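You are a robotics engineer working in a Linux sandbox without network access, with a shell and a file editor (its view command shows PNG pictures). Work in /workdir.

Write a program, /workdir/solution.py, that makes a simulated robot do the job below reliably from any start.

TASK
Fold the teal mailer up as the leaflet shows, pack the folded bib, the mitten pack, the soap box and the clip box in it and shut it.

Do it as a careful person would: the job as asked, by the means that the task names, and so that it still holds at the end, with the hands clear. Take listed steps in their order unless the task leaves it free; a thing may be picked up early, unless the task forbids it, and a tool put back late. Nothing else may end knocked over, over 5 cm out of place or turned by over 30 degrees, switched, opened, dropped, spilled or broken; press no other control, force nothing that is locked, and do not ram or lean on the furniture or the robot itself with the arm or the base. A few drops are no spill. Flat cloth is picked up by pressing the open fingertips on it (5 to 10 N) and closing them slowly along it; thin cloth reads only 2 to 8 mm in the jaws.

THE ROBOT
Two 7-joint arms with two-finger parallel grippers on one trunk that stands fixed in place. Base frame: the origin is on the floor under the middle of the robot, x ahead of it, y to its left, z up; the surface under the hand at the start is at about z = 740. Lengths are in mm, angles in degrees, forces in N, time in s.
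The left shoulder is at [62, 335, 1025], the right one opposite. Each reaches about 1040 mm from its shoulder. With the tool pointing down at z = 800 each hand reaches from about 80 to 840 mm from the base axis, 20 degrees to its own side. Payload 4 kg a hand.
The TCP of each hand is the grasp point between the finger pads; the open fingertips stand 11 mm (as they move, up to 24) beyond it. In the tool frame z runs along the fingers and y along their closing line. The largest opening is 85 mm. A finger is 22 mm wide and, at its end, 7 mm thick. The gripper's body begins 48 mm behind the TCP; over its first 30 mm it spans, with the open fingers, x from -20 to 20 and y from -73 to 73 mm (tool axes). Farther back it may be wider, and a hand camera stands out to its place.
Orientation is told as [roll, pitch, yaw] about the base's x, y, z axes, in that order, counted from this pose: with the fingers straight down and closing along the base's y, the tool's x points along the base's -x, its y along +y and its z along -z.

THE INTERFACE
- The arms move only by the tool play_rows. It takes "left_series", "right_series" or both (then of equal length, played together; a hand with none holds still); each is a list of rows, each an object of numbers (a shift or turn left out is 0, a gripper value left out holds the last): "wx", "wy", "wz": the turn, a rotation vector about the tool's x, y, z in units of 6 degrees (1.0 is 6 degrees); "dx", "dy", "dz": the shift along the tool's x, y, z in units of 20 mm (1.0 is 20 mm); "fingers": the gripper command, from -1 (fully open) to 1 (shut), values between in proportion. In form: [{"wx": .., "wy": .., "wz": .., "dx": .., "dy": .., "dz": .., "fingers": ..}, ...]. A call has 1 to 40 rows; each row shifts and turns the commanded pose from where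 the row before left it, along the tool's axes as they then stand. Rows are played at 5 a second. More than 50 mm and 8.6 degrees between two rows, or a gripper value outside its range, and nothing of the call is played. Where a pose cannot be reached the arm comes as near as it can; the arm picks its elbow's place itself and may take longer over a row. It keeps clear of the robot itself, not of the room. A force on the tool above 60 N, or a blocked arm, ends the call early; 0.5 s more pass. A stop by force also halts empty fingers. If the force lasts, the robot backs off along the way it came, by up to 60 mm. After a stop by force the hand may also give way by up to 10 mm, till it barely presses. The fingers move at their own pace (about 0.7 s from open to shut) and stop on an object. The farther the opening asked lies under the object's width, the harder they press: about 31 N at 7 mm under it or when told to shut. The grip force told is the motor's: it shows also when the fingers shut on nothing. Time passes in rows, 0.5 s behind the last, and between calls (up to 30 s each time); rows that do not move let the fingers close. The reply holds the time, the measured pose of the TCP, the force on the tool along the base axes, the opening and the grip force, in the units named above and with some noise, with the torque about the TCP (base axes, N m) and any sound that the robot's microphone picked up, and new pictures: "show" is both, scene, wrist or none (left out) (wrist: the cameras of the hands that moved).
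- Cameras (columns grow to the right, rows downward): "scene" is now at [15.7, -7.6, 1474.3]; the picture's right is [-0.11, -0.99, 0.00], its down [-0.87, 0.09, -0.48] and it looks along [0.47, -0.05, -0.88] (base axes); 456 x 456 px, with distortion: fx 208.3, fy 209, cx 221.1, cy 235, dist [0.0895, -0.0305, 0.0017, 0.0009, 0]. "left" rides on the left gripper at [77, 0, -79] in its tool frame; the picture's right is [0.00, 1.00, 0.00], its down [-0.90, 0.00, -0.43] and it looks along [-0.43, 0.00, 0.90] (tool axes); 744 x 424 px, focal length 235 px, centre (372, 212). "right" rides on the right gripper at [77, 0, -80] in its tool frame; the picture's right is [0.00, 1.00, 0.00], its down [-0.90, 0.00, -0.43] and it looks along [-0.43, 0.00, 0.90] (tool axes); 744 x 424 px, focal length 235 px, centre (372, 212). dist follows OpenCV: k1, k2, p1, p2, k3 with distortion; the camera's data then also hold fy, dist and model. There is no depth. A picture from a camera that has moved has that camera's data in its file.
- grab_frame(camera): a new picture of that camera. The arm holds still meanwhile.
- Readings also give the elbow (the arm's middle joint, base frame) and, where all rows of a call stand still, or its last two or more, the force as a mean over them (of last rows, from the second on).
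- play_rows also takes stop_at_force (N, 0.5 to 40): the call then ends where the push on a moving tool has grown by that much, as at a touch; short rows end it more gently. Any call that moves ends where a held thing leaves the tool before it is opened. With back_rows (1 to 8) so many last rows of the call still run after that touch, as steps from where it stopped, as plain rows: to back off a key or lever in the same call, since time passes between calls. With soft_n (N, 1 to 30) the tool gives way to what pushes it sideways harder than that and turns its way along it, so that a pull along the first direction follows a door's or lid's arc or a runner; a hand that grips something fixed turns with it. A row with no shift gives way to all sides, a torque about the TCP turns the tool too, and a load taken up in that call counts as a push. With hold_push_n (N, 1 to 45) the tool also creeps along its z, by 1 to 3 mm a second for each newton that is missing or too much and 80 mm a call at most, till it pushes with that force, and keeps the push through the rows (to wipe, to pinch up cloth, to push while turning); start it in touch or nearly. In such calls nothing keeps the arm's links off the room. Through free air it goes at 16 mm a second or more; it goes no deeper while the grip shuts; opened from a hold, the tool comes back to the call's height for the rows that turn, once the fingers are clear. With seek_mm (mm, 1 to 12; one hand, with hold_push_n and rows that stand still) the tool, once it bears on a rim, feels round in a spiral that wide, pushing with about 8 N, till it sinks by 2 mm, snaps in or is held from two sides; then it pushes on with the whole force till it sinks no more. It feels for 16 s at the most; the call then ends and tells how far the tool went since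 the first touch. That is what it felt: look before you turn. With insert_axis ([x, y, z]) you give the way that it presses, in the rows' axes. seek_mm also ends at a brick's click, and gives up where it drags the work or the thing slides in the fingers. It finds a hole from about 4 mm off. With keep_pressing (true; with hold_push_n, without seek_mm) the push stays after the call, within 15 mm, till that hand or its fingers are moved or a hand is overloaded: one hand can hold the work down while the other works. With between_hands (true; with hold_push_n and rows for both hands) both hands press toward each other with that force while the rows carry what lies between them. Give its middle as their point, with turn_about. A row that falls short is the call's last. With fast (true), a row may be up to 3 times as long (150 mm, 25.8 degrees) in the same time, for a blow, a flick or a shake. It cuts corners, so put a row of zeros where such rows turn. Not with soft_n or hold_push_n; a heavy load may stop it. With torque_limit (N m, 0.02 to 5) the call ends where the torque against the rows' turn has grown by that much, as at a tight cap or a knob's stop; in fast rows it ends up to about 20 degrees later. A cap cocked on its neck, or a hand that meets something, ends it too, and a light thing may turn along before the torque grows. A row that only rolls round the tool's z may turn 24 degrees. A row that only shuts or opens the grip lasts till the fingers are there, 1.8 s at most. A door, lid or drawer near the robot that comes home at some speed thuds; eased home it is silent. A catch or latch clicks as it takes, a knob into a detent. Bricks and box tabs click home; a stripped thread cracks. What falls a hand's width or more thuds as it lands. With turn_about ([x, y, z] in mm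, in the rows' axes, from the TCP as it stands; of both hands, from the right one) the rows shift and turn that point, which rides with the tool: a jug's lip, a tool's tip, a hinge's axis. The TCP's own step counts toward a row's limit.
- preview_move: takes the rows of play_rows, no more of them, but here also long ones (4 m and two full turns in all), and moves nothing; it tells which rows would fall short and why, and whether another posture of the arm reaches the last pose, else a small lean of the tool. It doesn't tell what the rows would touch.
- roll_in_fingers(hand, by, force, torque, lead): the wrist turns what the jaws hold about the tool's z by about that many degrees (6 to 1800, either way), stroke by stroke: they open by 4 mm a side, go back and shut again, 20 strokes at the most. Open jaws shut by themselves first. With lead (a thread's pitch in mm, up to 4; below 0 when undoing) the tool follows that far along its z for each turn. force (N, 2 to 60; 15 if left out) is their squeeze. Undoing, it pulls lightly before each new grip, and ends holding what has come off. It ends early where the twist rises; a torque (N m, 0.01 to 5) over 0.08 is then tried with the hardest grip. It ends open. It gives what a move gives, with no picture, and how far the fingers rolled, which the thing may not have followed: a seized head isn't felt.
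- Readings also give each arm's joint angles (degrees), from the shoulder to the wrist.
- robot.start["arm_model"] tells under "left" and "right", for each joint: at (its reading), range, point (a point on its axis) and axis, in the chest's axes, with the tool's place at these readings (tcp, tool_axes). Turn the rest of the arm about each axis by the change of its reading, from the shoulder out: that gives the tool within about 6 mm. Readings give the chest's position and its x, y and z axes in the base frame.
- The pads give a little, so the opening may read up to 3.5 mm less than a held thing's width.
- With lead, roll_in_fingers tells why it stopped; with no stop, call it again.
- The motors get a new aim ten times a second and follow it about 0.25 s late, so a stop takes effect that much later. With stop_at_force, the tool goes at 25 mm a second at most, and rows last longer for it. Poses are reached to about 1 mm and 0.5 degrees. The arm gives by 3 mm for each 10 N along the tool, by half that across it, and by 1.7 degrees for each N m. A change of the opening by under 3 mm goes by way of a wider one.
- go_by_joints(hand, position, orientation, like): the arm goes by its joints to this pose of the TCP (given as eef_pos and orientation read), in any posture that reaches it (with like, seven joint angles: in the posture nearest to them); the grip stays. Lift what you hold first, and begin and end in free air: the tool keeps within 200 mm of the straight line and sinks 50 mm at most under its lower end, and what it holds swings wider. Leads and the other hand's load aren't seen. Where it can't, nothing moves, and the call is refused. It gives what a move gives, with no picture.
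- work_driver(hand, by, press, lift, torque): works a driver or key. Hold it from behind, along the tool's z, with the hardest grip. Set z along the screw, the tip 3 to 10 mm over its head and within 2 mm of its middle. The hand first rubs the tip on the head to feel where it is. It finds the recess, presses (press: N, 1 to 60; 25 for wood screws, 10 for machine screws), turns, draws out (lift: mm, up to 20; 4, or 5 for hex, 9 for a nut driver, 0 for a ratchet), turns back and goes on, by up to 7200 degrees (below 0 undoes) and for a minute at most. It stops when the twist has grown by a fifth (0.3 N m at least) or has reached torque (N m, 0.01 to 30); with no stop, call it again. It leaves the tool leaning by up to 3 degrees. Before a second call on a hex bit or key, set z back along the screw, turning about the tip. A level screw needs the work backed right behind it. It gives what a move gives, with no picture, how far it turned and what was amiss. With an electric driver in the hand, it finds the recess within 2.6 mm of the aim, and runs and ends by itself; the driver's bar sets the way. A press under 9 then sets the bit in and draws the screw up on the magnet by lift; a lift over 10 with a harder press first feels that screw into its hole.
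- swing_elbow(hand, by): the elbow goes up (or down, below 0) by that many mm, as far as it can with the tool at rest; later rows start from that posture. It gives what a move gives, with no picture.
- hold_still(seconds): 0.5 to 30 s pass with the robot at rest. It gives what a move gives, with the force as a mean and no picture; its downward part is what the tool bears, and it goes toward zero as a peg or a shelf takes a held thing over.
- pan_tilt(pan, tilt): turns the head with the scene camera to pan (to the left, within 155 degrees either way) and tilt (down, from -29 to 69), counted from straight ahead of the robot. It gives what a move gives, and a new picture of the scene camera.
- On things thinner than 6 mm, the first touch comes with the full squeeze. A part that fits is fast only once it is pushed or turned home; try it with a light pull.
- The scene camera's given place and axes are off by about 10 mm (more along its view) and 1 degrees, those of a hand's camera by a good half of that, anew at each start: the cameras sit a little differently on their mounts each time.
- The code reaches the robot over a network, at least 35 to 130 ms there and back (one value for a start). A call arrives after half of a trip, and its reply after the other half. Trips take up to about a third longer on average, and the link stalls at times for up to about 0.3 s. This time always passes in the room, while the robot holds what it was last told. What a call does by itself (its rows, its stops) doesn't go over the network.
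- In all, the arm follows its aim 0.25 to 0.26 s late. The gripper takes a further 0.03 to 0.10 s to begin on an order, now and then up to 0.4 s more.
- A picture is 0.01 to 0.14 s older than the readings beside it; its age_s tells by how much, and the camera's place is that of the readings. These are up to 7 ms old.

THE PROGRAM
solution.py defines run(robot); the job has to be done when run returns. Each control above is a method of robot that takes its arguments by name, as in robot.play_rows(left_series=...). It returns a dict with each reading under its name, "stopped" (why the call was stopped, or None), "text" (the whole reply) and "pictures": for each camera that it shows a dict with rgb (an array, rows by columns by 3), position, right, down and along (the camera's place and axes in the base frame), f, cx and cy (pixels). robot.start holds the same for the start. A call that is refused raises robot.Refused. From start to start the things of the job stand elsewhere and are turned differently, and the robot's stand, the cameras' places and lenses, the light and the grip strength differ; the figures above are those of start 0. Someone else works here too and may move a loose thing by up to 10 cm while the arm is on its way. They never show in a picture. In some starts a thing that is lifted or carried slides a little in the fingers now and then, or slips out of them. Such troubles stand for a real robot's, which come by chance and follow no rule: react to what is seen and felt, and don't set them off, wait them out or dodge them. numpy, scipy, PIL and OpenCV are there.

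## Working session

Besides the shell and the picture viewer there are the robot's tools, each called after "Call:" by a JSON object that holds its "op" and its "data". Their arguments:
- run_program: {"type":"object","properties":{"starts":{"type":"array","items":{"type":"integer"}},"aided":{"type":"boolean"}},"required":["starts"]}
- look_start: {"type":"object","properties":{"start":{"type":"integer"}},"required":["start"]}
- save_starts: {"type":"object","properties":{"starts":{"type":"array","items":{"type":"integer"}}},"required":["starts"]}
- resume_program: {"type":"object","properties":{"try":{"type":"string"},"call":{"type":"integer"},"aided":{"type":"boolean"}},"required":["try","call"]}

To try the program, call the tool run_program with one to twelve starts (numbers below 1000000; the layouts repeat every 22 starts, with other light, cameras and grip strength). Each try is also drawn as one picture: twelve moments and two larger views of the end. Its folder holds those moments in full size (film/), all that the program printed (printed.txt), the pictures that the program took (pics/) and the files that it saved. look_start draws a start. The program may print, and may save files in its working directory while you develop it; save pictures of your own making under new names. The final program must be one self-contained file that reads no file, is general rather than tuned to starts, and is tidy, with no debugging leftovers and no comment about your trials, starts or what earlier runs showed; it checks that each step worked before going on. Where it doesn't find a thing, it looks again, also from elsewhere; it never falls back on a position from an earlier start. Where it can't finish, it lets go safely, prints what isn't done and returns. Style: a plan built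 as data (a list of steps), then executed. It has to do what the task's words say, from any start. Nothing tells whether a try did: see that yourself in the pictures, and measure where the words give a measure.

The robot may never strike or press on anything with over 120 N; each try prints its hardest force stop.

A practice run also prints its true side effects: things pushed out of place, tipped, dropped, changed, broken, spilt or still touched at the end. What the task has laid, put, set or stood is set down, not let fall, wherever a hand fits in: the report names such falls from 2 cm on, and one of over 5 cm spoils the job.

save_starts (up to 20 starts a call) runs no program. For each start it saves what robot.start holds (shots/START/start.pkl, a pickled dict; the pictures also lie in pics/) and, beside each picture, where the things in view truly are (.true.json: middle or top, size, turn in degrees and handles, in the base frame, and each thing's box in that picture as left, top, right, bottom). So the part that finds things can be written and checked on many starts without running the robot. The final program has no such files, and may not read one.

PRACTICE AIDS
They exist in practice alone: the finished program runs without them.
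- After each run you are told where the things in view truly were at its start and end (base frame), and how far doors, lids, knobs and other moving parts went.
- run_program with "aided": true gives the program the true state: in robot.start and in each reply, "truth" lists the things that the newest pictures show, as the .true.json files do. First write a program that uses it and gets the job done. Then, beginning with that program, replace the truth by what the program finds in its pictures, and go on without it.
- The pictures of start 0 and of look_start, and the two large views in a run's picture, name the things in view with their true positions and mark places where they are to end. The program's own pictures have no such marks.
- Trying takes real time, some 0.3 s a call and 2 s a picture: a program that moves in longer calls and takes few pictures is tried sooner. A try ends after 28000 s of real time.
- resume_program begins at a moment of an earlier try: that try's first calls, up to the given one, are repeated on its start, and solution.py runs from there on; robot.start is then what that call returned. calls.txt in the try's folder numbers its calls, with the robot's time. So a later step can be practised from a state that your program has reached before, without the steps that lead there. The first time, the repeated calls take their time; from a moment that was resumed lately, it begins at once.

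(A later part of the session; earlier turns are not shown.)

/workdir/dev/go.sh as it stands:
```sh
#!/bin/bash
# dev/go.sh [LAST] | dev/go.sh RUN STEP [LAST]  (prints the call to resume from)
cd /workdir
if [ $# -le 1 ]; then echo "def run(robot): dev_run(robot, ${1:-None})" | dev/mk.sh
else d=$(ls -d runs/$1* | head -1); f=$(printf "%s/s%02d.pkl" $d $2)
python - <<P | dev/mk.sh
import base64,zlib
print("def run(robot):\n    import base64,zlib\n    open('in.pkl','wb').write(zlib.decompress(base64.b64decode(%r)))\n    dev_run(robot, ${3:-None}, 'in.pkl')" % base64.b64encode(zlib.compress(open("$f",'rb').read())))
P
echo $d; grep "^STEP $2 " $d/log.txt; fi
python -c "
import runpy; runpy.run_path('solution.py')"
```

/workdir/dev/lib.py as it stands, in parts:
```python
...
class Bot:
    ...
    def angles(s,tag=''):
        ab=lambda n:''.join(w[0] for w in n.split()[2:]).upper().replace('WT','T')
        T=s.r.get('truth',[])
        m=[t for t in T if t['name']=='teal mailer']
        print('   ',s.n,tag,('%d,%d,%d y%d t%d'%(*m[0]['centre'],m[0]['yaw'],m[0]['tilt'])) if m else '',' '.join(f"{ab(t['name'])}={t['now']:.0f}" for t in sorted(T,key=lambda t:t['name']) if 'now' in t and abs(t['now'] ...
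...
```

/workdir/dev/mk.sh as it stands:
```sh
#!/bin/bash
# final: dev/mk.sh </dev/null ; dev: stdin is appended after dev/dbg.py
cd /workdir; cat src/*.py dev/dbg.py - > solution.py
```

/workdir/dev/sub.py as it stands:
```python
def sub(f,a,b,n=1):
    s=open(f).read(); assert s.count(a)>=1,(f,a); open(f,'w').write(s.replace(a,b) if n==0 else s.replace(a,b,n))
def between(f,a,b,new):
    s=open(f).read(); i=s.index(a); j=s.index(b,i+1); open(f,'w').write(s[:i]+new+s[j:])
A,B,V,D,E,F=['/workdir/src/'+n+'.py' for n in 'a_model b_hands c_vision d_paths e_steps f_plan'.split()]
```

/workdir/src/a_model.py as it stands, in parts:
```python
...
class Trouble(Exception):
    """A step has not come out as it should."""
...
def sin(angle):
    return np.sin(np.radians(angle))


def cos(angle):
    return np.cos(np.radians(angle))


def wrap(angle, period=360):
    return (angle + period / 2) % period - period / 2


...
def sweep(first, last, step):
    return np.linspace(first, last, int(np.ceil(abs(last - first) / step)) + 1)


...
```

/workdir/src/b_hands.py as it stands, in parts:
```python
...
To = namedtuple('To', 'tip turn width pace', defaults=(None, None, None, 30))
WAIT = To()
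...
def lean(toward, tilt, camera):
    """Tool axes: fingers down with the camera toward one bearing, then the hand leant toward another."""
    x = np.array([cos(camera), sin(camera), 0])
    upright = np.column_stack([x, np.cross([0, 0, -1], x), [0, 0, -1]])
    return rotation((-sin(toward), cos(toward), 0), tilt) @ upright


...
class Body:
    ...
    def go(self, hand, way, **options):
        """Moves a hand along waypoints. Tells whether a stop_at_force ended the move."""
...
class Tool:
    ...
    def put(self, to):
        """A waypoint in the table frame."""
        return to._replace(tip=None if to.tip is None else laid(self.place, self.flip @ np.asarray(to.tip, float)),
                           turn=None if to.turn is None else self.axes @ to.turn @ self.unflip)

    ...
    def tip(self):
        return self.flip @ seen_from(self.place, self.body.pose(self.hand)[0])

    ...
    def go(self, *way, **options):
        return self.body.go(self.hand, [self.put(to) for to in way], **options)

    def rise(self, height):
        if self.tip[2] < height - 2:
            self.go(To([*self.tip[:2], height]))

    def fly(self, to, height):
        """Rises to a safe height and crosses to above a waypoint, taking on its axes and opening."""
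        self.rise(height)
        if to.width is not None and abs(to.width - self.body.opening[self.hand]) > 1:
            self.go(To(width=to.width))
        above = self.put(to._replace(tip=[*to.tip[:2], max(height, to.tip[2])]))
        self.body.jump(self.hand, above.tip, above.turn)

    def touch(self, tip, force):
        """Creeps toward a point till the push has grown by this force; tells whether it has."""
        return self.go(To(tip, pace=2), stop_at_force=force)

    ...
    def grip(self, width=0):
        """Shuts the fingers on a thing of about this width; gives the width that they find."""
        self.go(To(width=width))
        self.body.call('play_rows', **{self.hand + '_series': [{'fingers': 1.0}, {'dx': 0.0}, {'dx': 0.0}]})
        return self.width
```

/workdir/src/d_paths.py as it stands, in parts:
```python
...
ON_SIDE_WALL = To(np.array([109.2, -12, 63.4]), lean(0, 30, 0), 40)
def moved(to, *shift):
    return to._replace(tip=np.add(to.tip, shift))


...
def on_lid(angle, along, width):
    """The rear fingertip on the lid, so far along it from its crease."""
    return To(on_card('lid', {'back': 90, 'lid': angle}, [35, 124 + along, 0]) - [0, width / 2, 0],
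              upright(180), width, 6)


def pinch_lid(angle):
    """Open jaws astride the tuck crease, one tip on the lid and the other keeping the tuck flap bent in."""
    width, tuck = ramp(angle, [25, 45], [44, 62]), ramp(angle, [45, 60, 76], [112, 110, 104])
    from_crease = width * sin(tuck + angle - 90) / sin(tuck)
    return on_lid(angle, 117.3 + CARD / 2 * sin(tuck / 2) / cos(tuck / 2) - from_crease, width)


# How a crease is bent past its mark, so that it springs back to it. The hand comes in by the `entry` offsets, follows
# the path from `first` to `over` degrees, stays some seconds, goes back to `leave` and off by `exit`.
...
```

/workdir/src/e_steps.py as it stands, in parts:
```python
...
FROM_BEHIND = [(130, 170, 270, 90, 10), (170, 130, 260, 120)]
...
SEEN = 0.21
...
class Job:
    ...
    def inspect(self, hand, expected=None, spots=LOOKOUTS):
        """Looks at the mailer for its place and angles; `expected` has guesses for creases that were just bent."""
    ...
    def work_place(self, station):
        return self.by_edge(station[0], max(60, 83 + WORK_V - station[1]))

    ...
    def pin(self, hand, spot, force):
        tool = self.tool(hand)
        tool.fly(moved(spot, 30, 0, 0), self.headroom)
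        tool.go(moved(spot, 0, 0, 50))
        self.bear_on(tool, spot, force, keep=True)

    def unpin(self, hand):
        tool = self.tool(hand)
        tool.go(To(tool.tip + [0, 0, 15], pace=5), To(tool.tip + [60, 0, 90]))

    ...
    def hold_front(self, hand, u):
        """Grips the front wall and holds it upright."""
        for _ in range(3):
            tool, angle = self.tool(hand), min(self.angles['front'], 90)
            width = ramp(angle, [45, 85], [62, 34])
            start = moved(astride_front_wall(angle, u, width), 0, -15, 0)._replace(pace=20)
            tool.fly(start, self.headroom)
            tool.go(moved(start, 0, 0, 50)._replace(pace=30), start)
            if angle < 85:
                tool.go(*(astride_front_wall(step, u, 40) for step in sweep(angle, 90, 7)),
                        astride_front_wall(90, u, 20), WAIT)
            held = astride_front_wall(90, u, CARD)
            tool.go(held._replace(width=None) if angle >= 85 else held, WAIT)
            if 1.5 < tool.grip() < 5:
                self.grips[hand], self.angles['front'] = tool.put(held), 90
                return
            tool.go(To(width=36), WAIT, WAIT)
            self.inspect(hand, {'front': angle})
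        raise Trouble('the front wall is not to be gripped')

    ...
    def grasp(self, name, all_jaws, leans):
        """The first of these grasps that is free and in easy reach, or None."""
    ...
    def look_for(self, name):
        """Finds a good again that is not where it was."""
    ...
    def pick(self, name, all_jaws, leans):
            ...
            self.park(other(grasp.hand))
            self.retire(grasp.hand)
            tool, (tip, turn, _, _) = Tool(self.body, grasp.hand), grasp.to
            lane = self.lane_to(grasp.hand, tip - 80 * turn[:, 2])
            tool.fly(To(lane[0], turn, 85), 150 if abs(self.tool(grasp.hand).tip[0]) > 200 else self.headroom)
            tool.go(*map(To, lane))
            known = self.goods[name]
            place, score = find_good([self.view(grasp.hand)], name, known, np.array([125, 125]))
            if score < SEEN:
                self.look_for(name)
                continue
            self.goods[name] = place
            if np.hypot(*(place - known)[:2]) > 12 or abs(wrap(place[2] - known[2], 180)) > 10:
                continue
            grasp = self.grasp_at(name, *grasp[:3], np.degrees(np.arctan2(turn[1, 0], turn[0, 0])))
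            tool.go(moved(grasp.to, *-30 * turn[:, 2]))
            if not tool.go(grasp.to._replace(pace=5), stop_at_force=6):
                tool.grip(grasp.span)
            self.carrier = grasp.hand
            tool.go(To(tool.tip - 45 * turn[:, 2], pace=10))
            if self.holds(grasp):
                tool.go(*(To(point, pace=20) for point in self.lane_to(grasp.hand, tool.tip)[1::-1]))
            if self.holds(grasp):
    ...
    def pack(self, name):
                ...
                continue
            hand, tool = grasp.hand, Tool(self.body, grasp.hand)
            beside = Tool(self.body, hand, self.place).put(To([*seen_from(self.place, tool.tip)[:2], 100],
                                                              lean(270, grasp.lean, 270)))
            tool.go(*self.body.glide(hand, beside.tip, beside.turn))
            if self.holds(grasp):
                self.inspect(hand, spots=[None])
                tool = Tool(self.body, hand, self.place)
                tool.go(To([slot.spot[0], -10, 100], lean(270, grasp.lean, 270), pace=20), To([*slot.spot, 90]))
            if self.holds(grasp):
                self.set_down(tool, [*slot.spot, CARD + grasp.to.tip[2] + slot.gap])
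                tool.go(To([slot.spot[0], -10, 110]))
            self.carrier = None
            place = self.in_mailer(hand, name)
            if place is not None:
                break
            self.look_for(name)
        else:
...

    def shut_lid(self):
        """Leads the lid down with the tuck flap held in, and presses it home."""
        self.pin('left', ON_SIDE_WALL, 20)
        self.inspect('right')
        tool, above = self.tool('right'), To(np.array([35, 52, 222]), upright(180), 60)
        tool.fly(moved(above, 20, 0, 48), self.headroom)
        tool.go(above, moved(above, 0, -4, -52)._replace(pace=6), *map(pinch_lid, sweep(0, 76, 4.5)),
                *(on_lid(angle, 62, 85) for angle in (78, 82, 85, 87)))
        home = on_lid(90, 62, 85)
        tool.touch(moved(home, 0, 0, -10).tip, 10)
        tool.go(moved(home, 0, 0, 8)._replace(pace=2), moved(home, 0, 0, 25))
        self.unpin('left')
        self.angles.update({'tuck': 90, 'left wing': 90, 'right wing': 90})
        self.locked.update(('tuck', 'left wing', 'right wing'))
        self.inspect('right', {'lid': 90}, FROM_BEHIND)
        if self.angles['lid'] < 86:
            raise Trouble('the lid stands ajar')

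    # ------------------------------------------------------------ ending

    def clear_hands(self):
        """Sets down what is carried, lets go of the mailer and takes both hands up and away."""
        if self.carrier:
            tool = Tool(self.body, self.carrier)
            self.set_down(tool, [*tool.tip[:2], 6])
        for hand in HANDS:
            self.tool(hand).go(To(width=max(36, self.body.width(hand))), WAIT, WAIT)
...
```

```bash
cd /workdir; sed -n '/^STEP 21/,/^STEP 22/p' runs/057_start6/log.txt | sed 's/ oF.*\] / /; s/ j7 [-0-9]*//' | cut -c1-130 | head -78
```

```text
STEP 21 pack the soap box call 362 real 1628s
363 1252s go_b r tip[269.2 -29.6 149.8] F[-0.   0.7  0.3] w85.2 
364 1254s play r tip[314.3  28.8  84.1] F[-0.1  0.4  0.2] w85.2 
   365 GOOD soap box [337.1 547.2  90.8] 0.35 err[-1.9 -0.8  0.8]
366 1256s play r tip[327.7  30.9  36.7] F[ 0.5 -0.8  0. ] w82.3 
367 1258s play r tip[334.9  30.9   8.7] F[-0.8  0.1  0. ] w82.3 
368 1260s play r tip[334.7  30.5   8.6] F[-0.4 -0.7  0.1] w64.3 
369 1261s play r tip[336.3  30.4   3.2] F[-0.4 -0.3  1.5] w0.1 
370 1263s play r tip[324.7  29.5  40.6] F[-0.9  0.3  0.2] w0.1 
371 1265s play r tip[327.6  29.9 144.8] F[ 0.5  0.5 -0.6] w0.1 
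372 1266s play r tip[328.8  29.2 143.6] F[ 0.2 -0.7  0.3] w64.5 
373 1267s go_b r tip[269.5 -30.3 149.6] F[-0.2  0.3  0. ] w85.4 
374 1269s play r tip[310.2  30.1  84. ] F[ 1.   0.6 -0.1] w85.4 
   375 GOOD soap box [391.9 568.2  90. ] 0.29 err[-2.1  0.2  1. ]
376 1272s play r tip[311.   30.3 149.8] F[-0.2 -0.   0.2] w85.4 
377 1274s go_b r tip[269.3 -30.4 149.9] F[ 0.8  0.4 -1. ] w85.4 
378 1276s play r tip[366.2  51.5  82.8] F[-0.3  0.4  0.6] w85.4 
   379 GOOD soap box [391.7 568.   90. ] 0.32 err[-2.3  0.   1. ]
380 1279s play r tip[381.7  49.8  35.6] F[-0.6  0.5 -0.3] w82.4 
381 1282s play r tip[388.7  53.7   9.5] F[ 0.5 -0.2  0.6] w82.4 
382 1283s play r tip[388.8  53.9   8.4] F[-0.3  0.7 -0.5] w64.2 
383 1284s play r tip[388.7  53.9   8.6] F[-0.5 -0.4 -0.7] w64.1 
384 1286s play r tip[374.7  55.2  51.7] F[ 0.5 -0.3 -0.2] w64.1 
385 1288s play r tip[285.1 -16.6  46.6] F[-1.7  0.4 -0.2] w0.0 stopped in row 8 (right hand): the held thing left the tool; the co
386 1289s play r tip[272.8 -28.7  45.4] F[-0.3  0.8 -0.5] w0.0 
387 1291s play r tip[277.4 -28.  145.5] F[ 0.1 -0.6  0. ] w0.0 
388 1292s play r tip[275.2 -28.  150.8] F[-1.  -0.2  0.9] w85.1 
389 1293s go_b r tip[270.4 -29.6 149.8] F[-0.1 -1.3  0.1] w85.1 
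390 1295s play r tip[364.5  50.4  83. ] F[-0.1 -0.2  0.1] w85.1 
   391 GOOD soap box [351.6 555.2  90. ] 0.29 err[-1.4  0.2 -0. ]
392 1299s play r tip[270.4 -30.7  85.1] F[ 0.2 -0.4  0. ] w85.1 
393 1300s play r tip[269.1 -31.  151.8] F[-0.   0.2  0.2] w85.1 
394 1301s go_b r tip[270.3 -29.7 150.8] F[-0.5 -1.1 -0.3] w85.1 
395 1303s play r tip[324.   37.1  82.1] F[ 0.7 -0.6  0.1] w85.1 
   396 GOOD soap box [351.5 554.3  89.8] 0.33 err[-1.5 -0.7 -0.2]
397 1306s play r tip[338.6  35.4  35.5] F[-0.6  0.1 -0.3] w82.1 
398 1308s play r tip[349.1  39.5   7.5] F[ 0.3 -0.2  0. ] w82.1 
399 1309s play r tip[349.5  39.3   8.1] F[0.5 0.3 0.1] w64.3 
400 1310s play r tip[349.4  39.2   8.1] F[-0.   0.3  0.5] w63.8 
401 1312s play r tip[335.9  41.1  52. ] F[0.6 0.6 0.3] w63.8 
402 1314s play r tip[271.4 -30.1  51.9] F[0.2 0.  0.8] w63.8 
403 1316s play r tip[274.6 -27.2  77.2] F[ 0.  -0.9 -0.3] w0.0 stopped in row 9 (right hand): the held thing left the tool; the co
404 1318s play r tip[269.9 -28.5  94.3] F[ 0.  -0.7  0.6] w0.0 
405 1320s play r tip[268.3 -26.9 282.5] F[ 0.  -0.3 -0.3] w0.0 
406 1321s play r tip[268.1 -28.2 281. ] F[-0.   0.2  0.3] w64.8 
407 1325s go_b r tip[ -0.4   6.8 289.3] F[ 0.4  0.1 -0.4] w85.3 
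   408 FIT True sup 0.87/306 [  2.2 518.4  -0.3] err[-0.8  1.4  0.7] t0 Li=-3/1 (1.6s)
   408 GOOD soap box [ 65.6 510.1  90.2] 0.09 err[-209.4   21.1  -22.8]
409 1329s play l tip[309.8   0.1 290.6] F[-0.  -1.3 -0.4] w85.1 
410 1333s go_b l tip[232.1 -42.9 310.1] F[ 0.2 -0.1  0. ] w85.1 
411 1336s go_b r tip[228.2 -40.1 310.7] F[ 0.  -0.4  0.4] w85.3 
414 1339s go_b l tip[233.2 157.6 289.3] F[-0.4  0.3  0.2] w85.1 
415 1342s go_b r tip[226.6 160.  290.4] F[ 0.3  0.2 -0.4] w85.3 
   417 GOOD soap box [274.1 489.2 113.3] 0.51 err[-0.9  0.2  0.3]
418 1356s go_b l tip[309.9  -0.2 290.6] F[-0.6  0.2 -0.1] w85.1 
419 1359s play r tip[268.6 -31.5 289.4] F[ 0.4 -0.3  0.7] w85.3 
420 1364s go_b r tip[269.6 -29.8 150.2] F[ 1.1 -0.4 -0.8] w85.3 
421 1366s play r tip[250.1 -37.4  83. ] F[-0.3 -0.   0. ] w85.3 
   422 GOOD soap box [272.7 487.3 115. ] 0.27 err[-2.3 -1.7  2. ]
423 1368s play r tip[263.  -31.4  36.9] F[ 0.5 -0.3  0.2] w82.7 
424 1370s play r tip[271.2 -29.1   8.3] F[ 0.6 -0.7 -0.1] w82.7 
425 1371s play r tip[271.7 -28.9   8.5] F[-0.4  0.8 -0.3] w64.5 
426 1373s play r tip[271.7 -28.7   8.4] F[ 0.3 -0.2 -0.8] w64.5 
427 1375s play r tip[261.1 -32.7  45.5] F[0.4 0.2 0.6] w0.2 stopped in row 5 (right hand): the held thing left the tool; the comma
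428 1376s play r tip[261.  -33.8  45.6] F[-0.3  0.6  0.2] w0.2 
429 1378s play r tip[262.3 -32.9 142.8] F[-1.1  0.6  0.2] w0.2 
430 1378s play r tip[262.1 -32.9 143.2] F[-0.5  0.1  0.9] w66.0 
431 1379s go_b r tip[269.9 -30.  150.4] F[-0.2 -0.4  0.5] w84.7 
432 1381s play r tip[247.9 -41.   85.4] F[ 0.  -0.1 -0.9] w84.7 
   433 GOOD soap box [268.6 484.4 114. ] 0.26 err[-0.4 -1.6  0. ]
434 1384s play r tip[258.8 -37.1  37.5] F[0.3 0.6 0. ] w82.3 
435 1386s play r tip[266.7 -33.9   7.7] F[0.2 0.3 0.5] w82.3 
436 1388s play r tip[266.9 -33.2   7.4] F[0.2 0.3 0. ] w64.2 
437 1389s play r tip[266.9 -33.3   7.6] F[-0.2 -0.4  2.5] w64.0 
438 1390s play r tip[255.6 -38.1  49.7] F[-0.3 -0.1 -0.7] w64.0 
439 1392s play r tip[270.3 -28.5  48.4] F[ 0.1 -0.4 -0.9] w64.0 
440 1395s play r tip[271.4 -28.9 100.2] F[-0.2 -0.6 -0.6] w64.0 
   441 FIT True sup 0.92/185 [  2.3 517.6  -0.8] err[-0.7  0.6  0.2] t0 Li=-5/1 (1.2s)
```

```bash
cd /workdir; grep -E "^[0-9]+ .* w(3[4-9]|4[0-5]|6[2-7])\.[0-9] " runs/057_start6/log.txt | awk '$1<38 || ($1>285 && $1<362) || ($1>440 && $1<470)' | grep -v " w40\.[0-9] " | sed 's/ oF.*\] / /; s/ j7 [-0-9]*//' | cut -c1-120; grep -c "left the tool" runs/057*/log.txt; grep -h "grip" runs/057_start6/calls.txt | head -3; head -5 runs/057_start6/calls.txt | cut -c1-300
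```

```text
16 78s play r tip[323.7  -9.7   8.8] F[-0.4  0.4  0.4] w39.9 
17 79s play r tip[323.8  -9.6   8.9] F[ 0.3 -0.4  0.8] w39.9 
18 81s play r tip[323.   -8.8  54.5] F[ 0.  0. -1.] w39.9 
19 82s play r tip[379.1 -24.1  55.5] F[-0.6  0.2 -0.6] w39.9 
20 85s play r tip[418.8 108.2  49.9] F[ 0.2  0.7 -0.4] w39.9 
21 87s play r tip[418.2 108.3   9.2] F[ 0.8 -0.7  1.6] w39.9 
31 111s play r tip[183.1 267.7   6.9] F[-0.2 -0.5  0.1] w66.5 
32 112s play r tip[183.1 267.8   7.2] F[0.2 0.3 1.1] w65.0 
33 114s play r tip[191.5 258.5  50. ] F[-0.2 -1.1 -0.4] w65.0 
34 119s play r tip[380.1 -21.9  50. ] F[ 0.2 -0.5  0.3] w65.0 
35 126s play r tip[375.  217.6  48.3] F[-0.5  0.1 -0.4] w65.0 
36 129s play r tip[375.1 216.9   7.3] F[ 0.  -0.6  0.6] w65.0 stopped in row 10 (right hand): the force on the tool chan
287 1057s play l tip[376.2 144.   35.8] F[-0.7 -0.2 -0.1] w62.2 
288 1059s play l tip[374.4 138.7   6.4] F[-0.3  0.2 -0.8] w62.2 
289 1060s play l tip[374.4 138.7   7.2] F[-0.6  0.   0.2] w44.6 
290 1062s play l tip[374.3 138.8   7.3] F[-0.7 -0.3  0.2] w44.2 
291 1063s play l tip[378.5 146.2  51.5] F[-1.   0.6 -1. ] w44.2 
292 1066s play l tip[271.2 -30.2  52.4] F[-0.1  0.1  0.2] w44.2 
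293 1072s play l tip[271.9 -30.6  99.8] F[-0.4 -0.1 -0.8] w44.2 
295 1077s play l tip[26.5  2.2 88.7] F[ 0.2 -0.8  0. ] w44.2 
296 1081s play l tip[25.9  3.6 10.2] F[ 1.5 -0.3  4. ] w44.2 
322 1142s play r tip[167.8 -11.5 287.3] F[ 0.7 -0.4  0.2] w39.5 
329 1162s play l tip[342.5 -50.1   7.5] F[-0.2  1.2 -0.3] w42.4 
330 1163s play l tip[342.5 -50.2   7.3] F[1.  0.2 0.8] w41.9 
331 1164s play l tip[337.6 -44.2  52.4] F[ 0.5  0.4 -0.9] w41.9 
332 1166s play l tip[270.1 -29.8  52.4] F[ 0.2  0.8 -0.6] w41.9 
333 1171s play l tip[270.  -30.7  99.9] F[-0.1 -0.3  0. ] w41.9 
335 1176s play l tip[-26.5   2.6  89. ] F[-1.3 -0.1 -0.3] w41.9 
336 1180s play l tip[-25.5   4.   10.8] F[-0.5 -0.1  1.2] w41.9 stopped in row 18 (left hand): the force on the tool cha
348 1210s play l tip[108.3 -11.8  62.3] F[ 1.3 -0.9  9.9] w41.1 
359 1235s play l tip[167.8 -10.8 146.7] F[-0.3 -0.1 -0.9] w39.9 
360 1236s play l tip[167.1 -10.3 289.6] F[-0.6 -0.8 -0.2] w39.9 
361 1246s go_b l tip[310.4   0.6 289.7] F[-0.2 -0.3  0.6] w39.9 
442 1400s play r tip[ 2.5 28.8 89.6] F[0.1 0.  0.2] w64.0 
443 1404s play r tip[ 0.8 25.  23.6] F[ 0.  -0.1 -1. ] w64.0 
456 1429s play r tip[319.1 146.2   7.9] F[-0.2  0.3  0.4] w66.3 
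457 1430s play r tip[319.  146.3   7.6] F[0.8 0.9 0.4] w65.3 
458 1432s play r tip[321.1 146.9  52.9] F[ 0.1  0.1 -0.4] w65.3 
459 1435s play r tip[269.8 -30.9  52.7] F[-0.5 -0.2 -0.9] w65.3 
460 1438s play r tip[271.2 -31.3 100.2] F[1.1 0.2 0.2] w65.3 
462 1443s play r tip[  1.1 -19.4  88.9] F[ 1.   0.6 -0.9] w65.3 
463 1446s play r tip[  1.1 -18.4  22.3] F[-0.1 -0.1 -0.4] w65.3 
runs/057_start0/log.txt:4
runs/057_start1/log.txt:4
runs/057_start10/log.txt:3
runs/057_start11/log.txt:7
runs/057_start12/log.txt:0
runs/057_start13/log.txt:0
runs/057_start2/log.txt:0
runs/057_start4/log.txt:4
runs/057_start5/log.txt:2
runs/057_start6/log.txt:4
runs/057_start8/log.txt:0
runs/057_start9/log.txt:0
1 16.7 s go_by_joints
2 18.4 s go_by_joints
3 18.5 s grab_frame
4 18.7 s grab_frame
5 22.0 s go_by_joints
```

```bash
cd /workdir; python - <<'X'
exec(open('/workdir/dev/sub.py').read())
sub(E,'''            tool.go(held._replace(width=None) if angle >= 85 else held, WAIT)
            if 1.5 < tool.grip() < 5:
                self.grips[hand], self.angles['front'] = tool.put(held), 90
                return
''','''            tool.go(held)
            if 1.5 < tool.grip() < 5:
                home = self.work_place(self.station)
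                if self.locked and not self.grips and (abs(self.place - home) > [40, 20, 8]).any():
                    self.place = home
                    self.tool(hand).go(held._replace(width=None))
                self.grips[hand], self.angles['front'] = self.tool(hand).put(held), 90
                return
''')
sub(D,'''# How a crease is bent past''','''def pinch_front(height, width):
    """The rear fingertip stays on the shut lid, while the other one closes on the front wall."""
    return To(np.array([35, -1.5, height]) - np.array([0, cos(15), sin(15)]) * width / 2, lean(270, 15, 180), width, 4)


# How a crease is bent past''')
between(E,"    def shut_lid","    # ------------------------------------------------------------ ending",'''    def shut_lid(self):
        """Leads the lid down with the tuck flap held in, presses it home, and presses the front wall against it."""
        for _ in range(3):
            self.pin('left', ON_SIDE_WALL, 20)
            self.inspect('right', {'tuck': 62})
            tool, first = self.tool('right'), min(self.angles['lid'], 76)
            above = moved(pinch_lid(first), 0, 11, 57)._replace(width=56, pace=30)
            tool.fly(moved(above, 20, 0, 48), self.headroom)
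            tool.go(above)
            jammed = tool.go(moved(above, 0, -3, -52)._replace(pace=5), *map(pinch_lid, sweep(first, 76, 4.5)),
                             *(on_lid(angle, 62, 85) for angle in (78, 82, 85, 87)), stop_at_force=20)
            if not jammed and tool.touch(moved(on_lid(90, 62, 85), 0, 0, -10).tip, 10):
                height = tool.tip[2] - 3
                tool.go(pinch_front(height, 85), pinch_front(height, 58), WAIT, WAIT, WAIT, pinch_front(height, 85))
                self.angles['tuck'] = 88
            tool.go(To(tool.tip + [0, 0, 12], width=85, pace=2), To(tool.tip + [0, 0, 30], pace=6))
            tool.rise(200)
            self.unpin('left')
            self.inspect('right', {'lid': 20 if jammed else 90}, FROM_BEHIND)
            if self.angles['lid'] > 86:
                return
        raise Trouble('the lid stands ajar')

''')
sub(E,'''            if score < SEEN:
                self.look_for(name)
                continue
            self.goods[name] = place
            if np.hypot(*(place - known)[:2]) > 12 or abs(wrap(place[2] - known[2], 180)) > 10:
                continue
''','''            there = score > SEEN / 2 and np.hypot(*(place - known)[:2]) < 14 and abs(wrap(place[2] - known[2], 180)) < 10
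            if not there and score < SEEN:
                self.look_for(name)
                continue
            self.goods[name] = place
            if not there:
                continue
''')
sub(E,'''                tool.go(To([slot.spot[0], -10, 100], lean(270, grasp.lean, 270), pace=20), To([*slot.spot, 90]))
''','''                tool.go(To([slot.spot[0], min(slot.spot[1], 0), 90], lean(270, grasp.lean, 270), pace=35),
                        To([*slot.spot, 84]), WAIT, To([*slot.spot, 52], pace=16))
''')
X
dev/go.sh
```

```text
(no output)
```

Call:
{"op": "run_program", "data": {"starts": [0,2,8,9,12,13,14,15,16,17,19,20], "aided": true}}

```text
start 0: the program ran to its end; ended at 1576 s after 475 calls; force stops 0; side effects: none; picture: runs/058_start0/film.png
truly, at the start (base frame, mm): teal mailer middle [590.0, -63.0, 741.0], turned -107.0 degrees; folded bib middle [553.0, 210.0, 748.0], turned -49.0 degrees; teal mailer inside top [594.0, -64.0, 743.0], turned -107.0 degrees; mitten pack middle [537.0, 321.0, 748.0], turned 35.0 degrees; soap box middle [542.0, -471.0, 749.0], turned 72.0 degrees; clip box middle [746.0, -412.0, 748.0], turned 40.0 degrees; teal mailer right inner wall middle [530.0, -258.0, 741.0], turned to 0.0 degrees (shut 90.0, open 0.0); teal mailer right wall top middle [540.0, -225.0, 741.0], turned to 0.0 degrees (shut 90.0, open 0.0); teal mailer right outer wall middle [550.0, -192.0, 741.0], turned to -0.0 degrees (shut 90.0, open 0.0); teal mailer right back ear middle [640.0, -211.0, 741.0], turned to 0.0 degrees (shut 90.0, open 0.0); teal mailer right front ear middle [466.0, -157.0, 741.0], turned to -0.0 degrees (shut 90.0, open 0.0); teal mailer left front ear middle [541.0, 85.0, 741.0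], turned to -0.0 degrees (shut 90.0, open 0.0); teal mailer front wall middle [503.0, -36.0, 741.0], turned to 0.0 degrees (shut 90.0, open 0.0); teal mailer right lid wing middle [731.0, -227.0, 741.0], turned to 0.0 degrees (shut 90.0, open 0.0); teal mailer left outer wall middle [630.0, 66.0, 741.0], turned to -0.0 degrees (shut 90.0, open 0.0); teal mailer left wall top middle [640.0, 99.0, 741.0], turned to 0.0 degrees (shut 90.0, open 0.0)
truly, at the end (base frame, mm): teal mailer middle [519.0, -26.0, 741.0], turned -93.0 degrees; folded bib middle [530.0, 33.0, 751.0], turned 173.0 degrees; teal mailer inside top [523.0, -27.0, 743.0], turned -93.0 degrees; mitten pack middle [527.0, -87.0, 751.0], turned 1.0 degrees; soap box middle [547.0, -25.0, 752.0], turned -94.0 degrees; clip box middle [502.0, -24.0, 751.0], turned 86.0 degrees; teal mailer right wall top middle [513.0, -126.0, 804.0], turned to 92.9 degrees (shut 90.0, open 0.0); teal mailer left wall top middle [524.0, 74.0, 804.0], turned to 91.7 degrees (shut 90.0, open 0.0); teal mailer right outer wall middle [513.0, -130.0, 773.0], turned to 89.6 degrees (shut 90.0, open 0.0); teal mailer right lid wing middle [514.0, -116.0, 779.0], turned to 95.3 degrees (shut 90.0, open 0.0); teal mailer right inner wall middle [513.0, -123.0, 773.0], turned to 86.5 degrees (shut 90.0, open 0.0); teal mailer right front ear middle [479.0, -124.0, 772.0], turned to 89.5 degrees (shut 90.0, open 0.0); teal mailer left outer wall middle [524.0, 77.0, 773.0], turned to 89.6 degrees (shut 90.0, open 0.0); teal mailer left lid wing middle [524.0, 63.0, 779.0], turned to 95.8 degrees (shut 90.0, open 0.0); teal mailer left inner wall middle [524.0, 70.0, 773.0], turned to 87.6 degrees (shut 90.0, open 0.0); teal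 mailer lid middle [519.0, -26.0, 802.0], turned to 91.0 degrees (shut 90.0, open 0.0)
truly, parts that move: teal mailer right inner wall turns from 90 (shut) to 0 (open) degrees: 0 at the start, 0 to 99.3 on the way, 86.5 at the end; teal mailer right wall top turns from 90 (shut) to 0 (open) degrees: 0 at the start, -0.1 to 99.1 on the way, 92.9 at the end; teal mailer right outer wall turns from 90 (shut) to 0 (open) degrees: -0 at the start, -0 to 90.2 on the way, 89.6 at the end; teal mailer right back ear turns from 90 (shut) to 0 (open) degrees: 0 at the start, -39.7 to 150.2 on the way, 89.5 at the end; teal mailer right front ear turns from 90 (shut) to 0 (open) degrees: -0 at the start, -0 to 153.7 on the way, 89.5 at the end; teal mailer left front ear turns from 90 (shut) to 0 (open) degrees: -0 at the start, -0 to 150.8 on the way, 89.5 at the end; teal mailer front wall turns from 90 (shut) to 0 (open) degrees: 0 at the start, 0 to 89.8 on the way, 89.1 at the end; teal mailer right lid wing turns from 90 (shut) to 0 (open) degrees: 0 at the start, 0 to 160.9 on the way, 95.3 at the end
done 2081s

start 2: the program ran to its end; ended at 1646 s after 509 calls; force stops 0; side effects: none; picture: runs/058_start2/film.png
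truly, at the start (base frame, mm): teal mailer middle [525.0, 111.0, 741.0], turned -96.0 degrees; folded bib middle [780.0, 312.0, 748.0], turned 17.0 degrees; teal mailer inside top [529.0, 111.0, 743.0], turned -96.0 degrees; mitten pack middle [753.0, 444.0, 748.0], turned 39.0 degrees; soap box middle [781.0, -232.0, 749.0], turned 75.0 degrees; clip box middle [684.0, -184.0, 748.0], turned -49.0 degrees; teal mailer right inner wall middle [505.0, -92.0, 741.0], turned to 0.0 degrees (shut 90.0, open 0.0); teal mailer right wall top middle [508.0, -58.0, 741.0], turned to 0.0 degrees (shut 90.0, open 0.0); teal mailer right outer wall middle [512.0, -23.0, 741.0], turned to -0.0 degrees (shut 90.0, open 0.0); teal mailer left inner wall middle [545.0, 314.0, 741.0], turned to 0.0 degrees (shut 90.0, open 0.0); teal mailer right back ear middle [603.0, -24.0, 741.0], turned to 0.0 degrees (shut 90.0, open 0.0); teal mailer left wall top middle [542.0, 280.0, 741.0], turned to 0.0 degrees (shut 90.0, open 0.0); teal mailer left outer wall middle [538.0, 246.0, 741.0], turned to -0.0 degrees (shut 90.0, open 0.0); teal mailer right front ear middle [422.0, -6.0, 741.0], turned to -0.0 degrees (shut 90.0, open 0.0); teal mailer left front ear middle [447.0, 246.0, 741.0], turned to -0.0 degrees (shut 90.0, open 0.0); teal mailer left back ear middle [628.0, 229.0, 741.0], turned to 0.0 degrees (shut 90.0, open 0.0)
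truly, at the end (base frame, mm): teal mailer middle [534.0, -13.0, 741.0], turned -89.0 degrees; folded bib middle [547.0, 48.0, 751.0], turned -2.0 degrees; teal mailer inside top [538.0, -13.0, 743.0], turned -89.0 degrees; mitten pack middle [543.0, -75.0, 751.0], turned 2.0 degrees; soap box middle [565.0, -9.0, 752.0], turned 89.0 degrees; clip box middle [517.0, -11.0, 751.0], turned -90.0 degrees; teal mailer left lid wing middle [530.0, 78.0, 820.0], turned to 91.8 degrees (shut 90.0, open 0.0); teal mailer left wall top middle [533.0, 87.0, 804.0], turned to 90.5 degrees (shut 90.0, open 0.0); teal mailer left outer wall middle [533.0, 91.0, 773.0], turned to 89.6 degrees (shut 90.0, open 0.0); teal mailer tuck flap middle [472.0, -14.0, 860.0], turned to 61.4 degrees (shut 90.0, open 0.0); teal mailer lid middle [545.0, -13.0, 838.0], turned to 53.7 degrees (shut 90.0, open 0.0); teal mailer front wall middle [474.0, -14.0, 773.0], turned to 91.2 degrees (shut 90.0, open 0.0); teal mailer back wall middle [594.0, -12.0, 773.0], turned to 91.2 degrees (shut 90.0, open 0.0); teal mailer right lid wing middle [533.0, -103.0, 820.0], turned to 95.1 degrees (shut 90.0, open 0.0); teal mailer right wall top middle [536.0, -113.0, 805.0], turned to 87.9 degrees (shut 90.0, open 0.0); teal mailer right outer wall middle [536.0, -116.0, 773.0], turned to 89.6 degrees (shut 90.0, open 0.0)
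truly, parts that move: teal mailer right inner wall turns from 90 (shut) to 0 (open) degrees: 0 at the start, 0 to 109.8 on the way, 91.4 at the end; teal mailer right wall top turns from 90 (shut) to 0 (open) degrees: 0 at the start, 0 to 99.2 on the way, 87.9 at the end; teal mailer right outer wall turns from 90 (shut) to 0 (open) degrees: -0 at the start, -0 to 90.4 on the way, 89.6 at the end; teal mailer left inner wall turns from 90 (shut) to 0 (open) degrees: 0 at the start, 0 to 110.2 on the way, 88.9 at the end; teal mailer right back ear turns from 90 (shut) to 0 (open) degrees: 0 at the start, -27.9 to 150.7 on the way, 89.5 at the end; teal mailer left wall top turns from 90 (shut) to 0 (open) degrees: 0 at the start, -0.5 to 99.1 on the way, 90.5 at the end; teal mailer left outer wall turns from 90 (shut) to 0 (open) degrees: -0 at the start, -0.3 to 90.4 on the way, 89.6 at the end; teal mailer right front ear turns from 90 (shut) to 0 (open) degrees: -0 at the start, -0 to 151.4 on the way, 89.5 at the end
29 shut the lid TROUBLE the lid stands ajar

start 8: the program ran to its end; ended at 1588 s after 487 calls; force stops 0; side effects: none; picture: runs/058_start8/film.png
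truly, at the start (base frame, mm): teal mailer middle [610.0, -25.0, 741.0], turned -86.0 degrees; folded bib middle [503.0, 356.0, 748.0], turned -126.0 degrees; teal mailer inside top [614.0, -25.0, 743.0], turned -86.0 degrees; mitten pack middle [809.0, 231.0, 748.0], turned -75.0 degrees; soap box middle [599.0, -396.0, 749.0], turned -94.0 degrees; clip box middle [498.0, -324.0, 748.0], turned -127.0 degrees; teal mailer left inner wall middle [596.0, 179.0, 741.0], turned to 0.0 degrees (shut 90.0, open 0.0); teal mailer left front ear middle [511.0, 95.0, 741.0], turned to -0.0 degrees (shut 90.0, open 0.0); teal mailer left wall top middle [598.0, 144.0, 741.0], turned to 0.0 degrees (shut 90.0, open 0.0); teal mailer left outer wall middle [601.0, 110.0, 741.0], turned to -0.0 degrees (shut 90.0, open 0.0); teal mailer right front ear middle [528.0, -158.0, 741.0], turned to -0.0 degrees (shut 90.0, open 0.0); teal mailer left back ear middle [692.0, 108.0, 741.0], turned to 0.0 degrees (shut 90.0, open 0.0); teal mailer front wall middle [518.0, -31.0, 741.0], turned to 0.0 degrees (shut 90.0, open 0.0); teal mailer right outer wall middle [619.0, -160.0, 741.0], turned to -0.0 degrees (shut 90.0, open 0.0); teal mailer right wall top middle [621.0, -195.0, 741.0], turned to 0.0 degrees (shut 90.0, open 0.0); teal mailer right inner wall middle [624.0, -229.0, 741.0], turned to 0.0 degrees (shut 90.0, open 0.0)
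truly, at the end (base frame, mm): teal mailer middle [518.0, 14.0, 741.0], turned -92.0 degrees; folded bib middle [528.0, 74.0, 751.0], turned 174.0 degrees; teal mailer inside top [522.0, 14.0, 743.0], turned -92.0 degrees; mitten pack middle [526.0, -47.0, 751.0], turned 1.0 degrees; soap box middle [548.0, 12.0, 752.0], turned 87.0 degrees; clip box middle [500.0, 16.0, 751.0], turned -93.0 degrees; teal mailer right wall top middle [513.0, -86.0, 805.0], turned to 89.1 degrees (shut 90.0, open 0.0); teal mailer left wall top middle [522.0, 114.0, 804.0], turned to 93.1 degrees (shut 90.0, open 0.0); teal mailer right outer wall middle [513.0, -90.0, 773.0], turned to 89.6 degrees (shut 90.0, open 0.0); teal mailer right front ear middle [477.0, -85.0, 774.0], turned to 89.5 degrees (shut 90.0, open 0.0); teal mailer right inner wall middle [513.0, -82.0, 774.0], turned to 90.2 degrees (shut 90.0, open 0.0); teal mailer right lid wing middle [514.0, -76.0, 779.0], turned to 95.2 degrees (shut 90.0, open 0.0); teal mailer left outer wall middle [522.0, 117.0, 773.0], turned to 89.6 degrees (shut 90.0, open 0.0); teal mailer left lid wing middle [522.0, 104.0, 779.0], turned to 95.4 degrees (shut 90.0, open 0.0); teal mailer lid middle [518.0, 14.0, 802.0], turned to 91.0 degrees (shut 90.0, open 0.0); teal mailer back wall middle [577.0, 11.0, 773.0], turned to 91.2 degrees (shut 90.0, open 0.0)
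truly, parts that move: teal mailer left inner wall turns from 90 (shut) to 0 (open) degrees: 0 at the start, 0 to 99.1 on the way, 86.3 at the end; teal mailer left front ear turns from 90 (shut) to 0 (open) degrees: -0 at the start, -0 to 151.6 on the way, 89.5 at the end; teal mailer left wall top turns from 90 (shut) to 0 (open) degrees: 0 at the start, -0.5 to 99.3 on the way, 93.1 at the end; teal mailer left outer wall turns from 90 (shut) to 0 (open) degrees: -0 at the start, -0.9 to 90.4 on the way, 89.6 at the end; teal mailer right front ear turns from 90 (shut) to 0 (open) degrees: -0 at the start, -0 to 150.8 on the way, 89.5 at the end; teal mailer left back ear turns from 90 (shut) to 0 (open) degrees: 0 at the start, -48 to 144 on the way, 89.5 at the end; teal mailer front wall turns from 90 (shut) to 0 (open) degrees: 0 at the start, 0 to 89.9 on the way, 85 at the end; teal mailer right outer wall turns from 90 (shut) to 0 (open) degrees: -0 at the start, -0 to 90.4 on the way, 89.6 at the end
done 2100s

start 9: the program ran to its end; ended at 1608 s after 460 calls; force stops 0; side effects: none; picture: runs/058_start9/film.png
truly, at the start (base frame, mm): teal mailer middle [572.0, 102.0, 741.0], turned -76.0 degrees; folded bib middle [653.0, 400.0, 748.0], turned 82.0 degrees; teal mailer inside top [576.0, 103.0, 743.0], turned -76.0 degrees; mitten pack middle [759.0, 367.0, 748.0], turned -27.0 degrees; soap box middle [555.0, -213.0, 749.0], turned -55.0 degrees; clip box middle [758.0, -184.0, 748.0], turned 172.0 degrees; teal mailer right front ear middle [516.0, -43.0, 741.0], turned to -0.0 degrees (shut 90.0, open 0.0); teal mailer right wall top middle [615.0, -62.0, 741.0], turned to 0.0 degrees (shut 90.0, open 0.0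); teal mailer right inner wall middle [623.0, -95.0, 741.0], turned to 0.0 degrees (shut 90.0, open 0.0); teal mailer right outer wall middle [606.0, -28.0, 741.0], turned to -0.0 degrees (shut 90.0, open 0.0); teal mailer left inner wall middle [521.0, 300.0, 741.0], turned to 0.0 degrees (shut 90.0, open 0.0); teal mailer left wall top middle [530.0, 267.0, 741.0], turned to 0.0 degrees (shut 90.0, open 0.0); teal mailer left front ear middle [453.0, 203.0, 741.0], turned to -0.0 degrees (shut 90.0, open 0.0); teal mailer left outer wall middle [539.0, 233.0, 741.0], turned to -0.0 degrees (shut 90.0, open 0.0); teal mailer front wall middle [484.0, 79.0, 741.0], turned to 0.0 degrees (shut 90.0, open 0.0); teal mailer right back ear middle [692.0, 2.0, 741.0], turned to 0.0 degrees (shut 90.0, open 0.0)
truly, at the end (base frame, mm): teal mailer middle [515.0, -3.0, 741.0], turned -92.0 degrees; folded bib middle [531.0, 59.0, 751.0], turned -7.0 degrees; teal mailer inside top [519.0, -3.0, 743.0], turned -92.0 degrees; mitten pack middle [518.0, -65.0, 751.0], turned 1.0 degrees; soap box middle [547.0, -5.0, 752.0], turned -94.0 degrees; clip box middle [498.0, -2.0, 751.0], turned 87.0 degrees; teal mailer right wall top middle [511.0, -103.0, 804.0], turned to 90.5 degrees (shut 90.0, open 0.0); teal mailer left wall top middle [519.0, 97.0, 804.0], turned to 91.8 degrees (shut 90.0, open 0.0); teal mailer right outer wall middle [511.0, -106.0, 773.0], turned to 89.6 degrees (shut 90.0, open 0.0); teal mailer right front ear middle [475.0, -101.0, 774.0], turned to 89.5 degrees (shut 90.0, open 0.0); teal mailer right lid wing middle [512.0, -93.0, 779.0], turned to 93.5 degrees (shut 90.0, open 0.0); teal mailer right inner wall middle [511.0, -99.0, 773.0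], turned to 88.9 degrees (shut 90.0, open 0.0); teal mailer left outer wall middle [519.0, 101.0, 773.0], turned to 89.6 degrees (shut 90.0, open 0.0); teal mailer left lid wing middle [519.0, 88.0, 779.0], turned to 93.9 degrees (shut 90.0, open 0.0); teal mailer lid middle [515.0, -3.0, 802.0], turned to 91.0 degrees (shut 90.0, open 0.0); blue plug middle [633.0, -555.0, 746.0], turned -90.0 degrees
truly, parts that move: teal mailer right front ear turns from 90 (shut) to 0 (open) degrees: -0 at the start, -0 to 151.2 on the way, 89.5 at the end; teal mailer right wall top turns from 90 (shut) to 0 (open) degrees: 0 at the start, 0 to 99.2 on the way, 90.5 at the end; teal mailer right inner wall turns from 90 (shut) to 0 (open) degrees: 0 at the start, 0 to 109.7 on the way, 88.9 at the end; teal mailer right outer wall turns from 90 (shut) to 0 (open) degrees: -0 at the start, -0 to 90.4 on the way, 89.6 at the end; teal mailer left inner wall turns from 90 (shut) to 0 (open) degrees: 0 at the start, 0 to 110.2 on the way, 87.6 at the end; teal mailer left wall top turns from 90 (shut) to 0 (open) degrees: 0 at the start, -0.5 to 99.2 on the way, 91.8 at the end; teal mailer left front ear turns from 90 (shut) to 0 (open) degrees: -0 at the start, -0 to 152.1 on the way, 89.7 at the end; teal mailer left outer wall turns from 90 (shut) to 0 (open) degrees: -0 at the start, -0.5 to 90.4 on the way, 89.6 at the end
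done 2070s

start 12: the program ran to its end; ended at 1653 s after 507 calls; force stops 0; side effects: none; picture: runs/058_start12/film.png
truly, at the start (base frame, mm): teal mailer middle [559.0, 204.0, 741.0], turned -146.0 degrees; folded bib middle [683.0, 436.0, 748.0], turned -172.0 degrees; teal mailer inside top [561.0, 201.0, 743.0], turned -146.0 degrees; mitten pack middle [444.0, 435.0, 748.0], turned 61.0 degrees; soap box middle [659.0, -159.0, 749.0], turned 112.0 degrees; clip box middle [465.0, -91.0, 748.0], turned -60.0 degrees; teal mailer right inner wall middle [389.0, 90.0, 741.0], turned to 0.0 degrees (shut 90.0, open 0.0); teal mailer right wall top middle [418.0, 109.0, 741.0], turned to -0.0 degrees (shut 90.0, open 0.0); teal mailer right back ear middle [504.0, 58.0, 741.0], turned to 0.0 degrees (shut 90.0, open 0.0); teal mailer right outer wall middle [447.0, 129.0, 741.0], turned to -0.0 degrees (shut 90.0, open 0.0); teal mailer right lid wing middle [566.0, -12.0, 741.0], turned to 0.0 degrees (shut 90.0, open 0.0); teal mailer front wall middle [507.0, 280.0, 741.0], turned to 0.0 degrees (shut 90.0, open 0.0); teal mailer right front ear middle [403.0, 208.0, 741.0], turned to -0.0 degrees (shut 90.0, open 0.0); teal mailer left front ear middle [613.0, 351.0, 741.0], turned to -0.0 degrees (shut 90.0, open 0.0); teal mailer back wall middle [610.0, 128.0, 741.0], turned to -0.0 degrees (shut 90.0, open 0.0); teal mailer lid middle [661.0, 53.0, 741.0], turned to -0.0 degrees (shut 90.0, open 0.0)
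truly, at the end (base frame, mm): teal mailer middle [510.0, -6.0, 741.0], turned -92.0 degrees; folded bib middle [518.0, 52.0, 751.0], turned 178.0 degrees; teal mailer inside top [514.0, -7.0, 743.0], turned -92.0 degrees; mitten pack middle [514.0, -66.0, 751.0], turned -1.0 degrees; soap box middle [540.0, -7.0, 752.0], turned 88.0 degrees; clip box middle [493.0, -5.0, 751.0], turned -92.0 degrees; teal mailer right wall top middle [507.0, -107.0, 805.0], turned to 90.2 degrees (shut 90.0, open 0.0); teal mailer left wall top middle [513.0, 94.0, 804.0], turned to 90.8 degrees (shut 90.0, open 0.0); teal mailer right outer wall middle [507.0, -110.0, 773.0], turned to 89.6 degrees (shut 90.0, open 0.0); teal mailer right lid wing middle [507.0, -98.0, 779.0], turned to 90.5 degrees (shut 90.0, open 0.0); teal mailer right front ear middle [470.0, -105.0, 774.0], turned to 89.5 degrees (shut 90.0, open 0.0); teal mailer right inner wall middle [507.0, -103.0, 773.0], turned to 89.2 degrees (shut 90.0, open 0.0); teal mailer left outer wall middle [513.0, 97.0, 773.0], turned to 89.6 degrees (shut 90.0, open 0.0); teal mailer left lid wing middle [513.0, 85.0, 779.0], turned to 90.2 degrees (shut 90.0, open 0.0); blue plug middle [582.0, -505.0, 746.0], turned -90.0 degrees; teal mailer lid middle [510.0, -6.0, 802.0], turned to 91.0 degrees (shut 90.0, open 0.0)
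truly, parts that move: teal mailer right inner wall turns from 90 (shut) to 0 (open) degrees: 0 at the start, 0 to 109.8 on the way, 89.2 at the end; teal mailer right wall top turns from 90 (shut) to 0 (open) degrees: -0 at the start, -0 to 99.3 on the way, 90.2 at the end; teal mailer right back ear turns from 90 (shut) to 0 (open) degrees: 0 at the start, -34.6 to 152.2 on the way, 89.5 at the end; teal mailer right outer wall turns from 90 (shut) to 0 (open) degrees: -0 at the start, -0 to 90.3 on the way, 89.6 at the end; teal mailer right lid wing turns from 90 (shut) to 0 (open) degrees: 0 at the start, 0 to 151.9 on the way, 90.5 at the end; teal mailer front wall turns from 90 (shut) to 0 (open) degrees: 0 at the start, 0 to 89.8 on the way, 84.7 at the end; teal mailer right front ear turns from 90 (shut) to 0 (open) degrees: -0 at the start, -0 to 152.5 on the way, 89.5 at the end; teal mailer left front ear turns from 90 (shut) to 0 (open) degrees: -0 at the start, -0 to 153.3 on the way, 89.7 at the end
done 2104s

start 13: the program ran to its end; ended at 1068 s after 293 calls; force stops 0; side effects: gift bib is still touched; picture: runs/058_start13/film.png
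truly, at the start (base frame, mm): teal mailer middle [498.0, -16.0, 741.0], turned -69.0 degrees; folded bib middle [511.0, 327.0, 748.0], turned 178.0 degrees; teal mailer inside top [502.0, -14.0, 743.0], turned -69.0 degrees; mitten pack middle [690.0, 302.0, 748.0], turned -34.0 degrees; soap box middle [555.0, -378.0, 749.0], turned -69.0 degrees; clip box middle [734.0, -165.0, 748.0], turned -105.0 degrees; teal mailer left inner wall middle [425.0, 175.0, 741.0], turned to 0.0 degrees (shut 90.0, open 0.0); teal mailer left wall top middle [437.0, 143.0, 741.0], turned to 0.0 degrees (shut 90.0, open 0.0); teal mailer left back ear middle [537.0, 135.0, 741.0], turned to 0.0 degrees (shut 90.0, open 0.0); teal mailer left outer wall middle [450.0, 110.0, 741.0], turned to -0.0 degrees (shut 90.0, open 0.0); teal mailer left lid wing middle [628.0, 158.0, 741.0], turned to 0.0 degrees (shut 90.0, open 0.0); teal mailer right front ear middle [459.0, -167.0, 741.0], turned to -0.0 degrees (shut 90.0, open 0.0); teal mailer front wall middle [413.0, -49.0, 741.0], turned to 0.0 degrees (shut 90.0, open 0.0); teal mailer left front ear middle [368.0, 70.0, 741.0], turned to -0.0 degrees (shut 90.0, open 0.0); teal mailer right outer wall middle [547.0, -142.0, 741.0], turned to -0.0 degrees (shut 90.0, open 0.0); teal mailer right wall top middle [559.0, -174.0, 741.0], turned to 0.0 degrees (shut 90.0, open 0.0)
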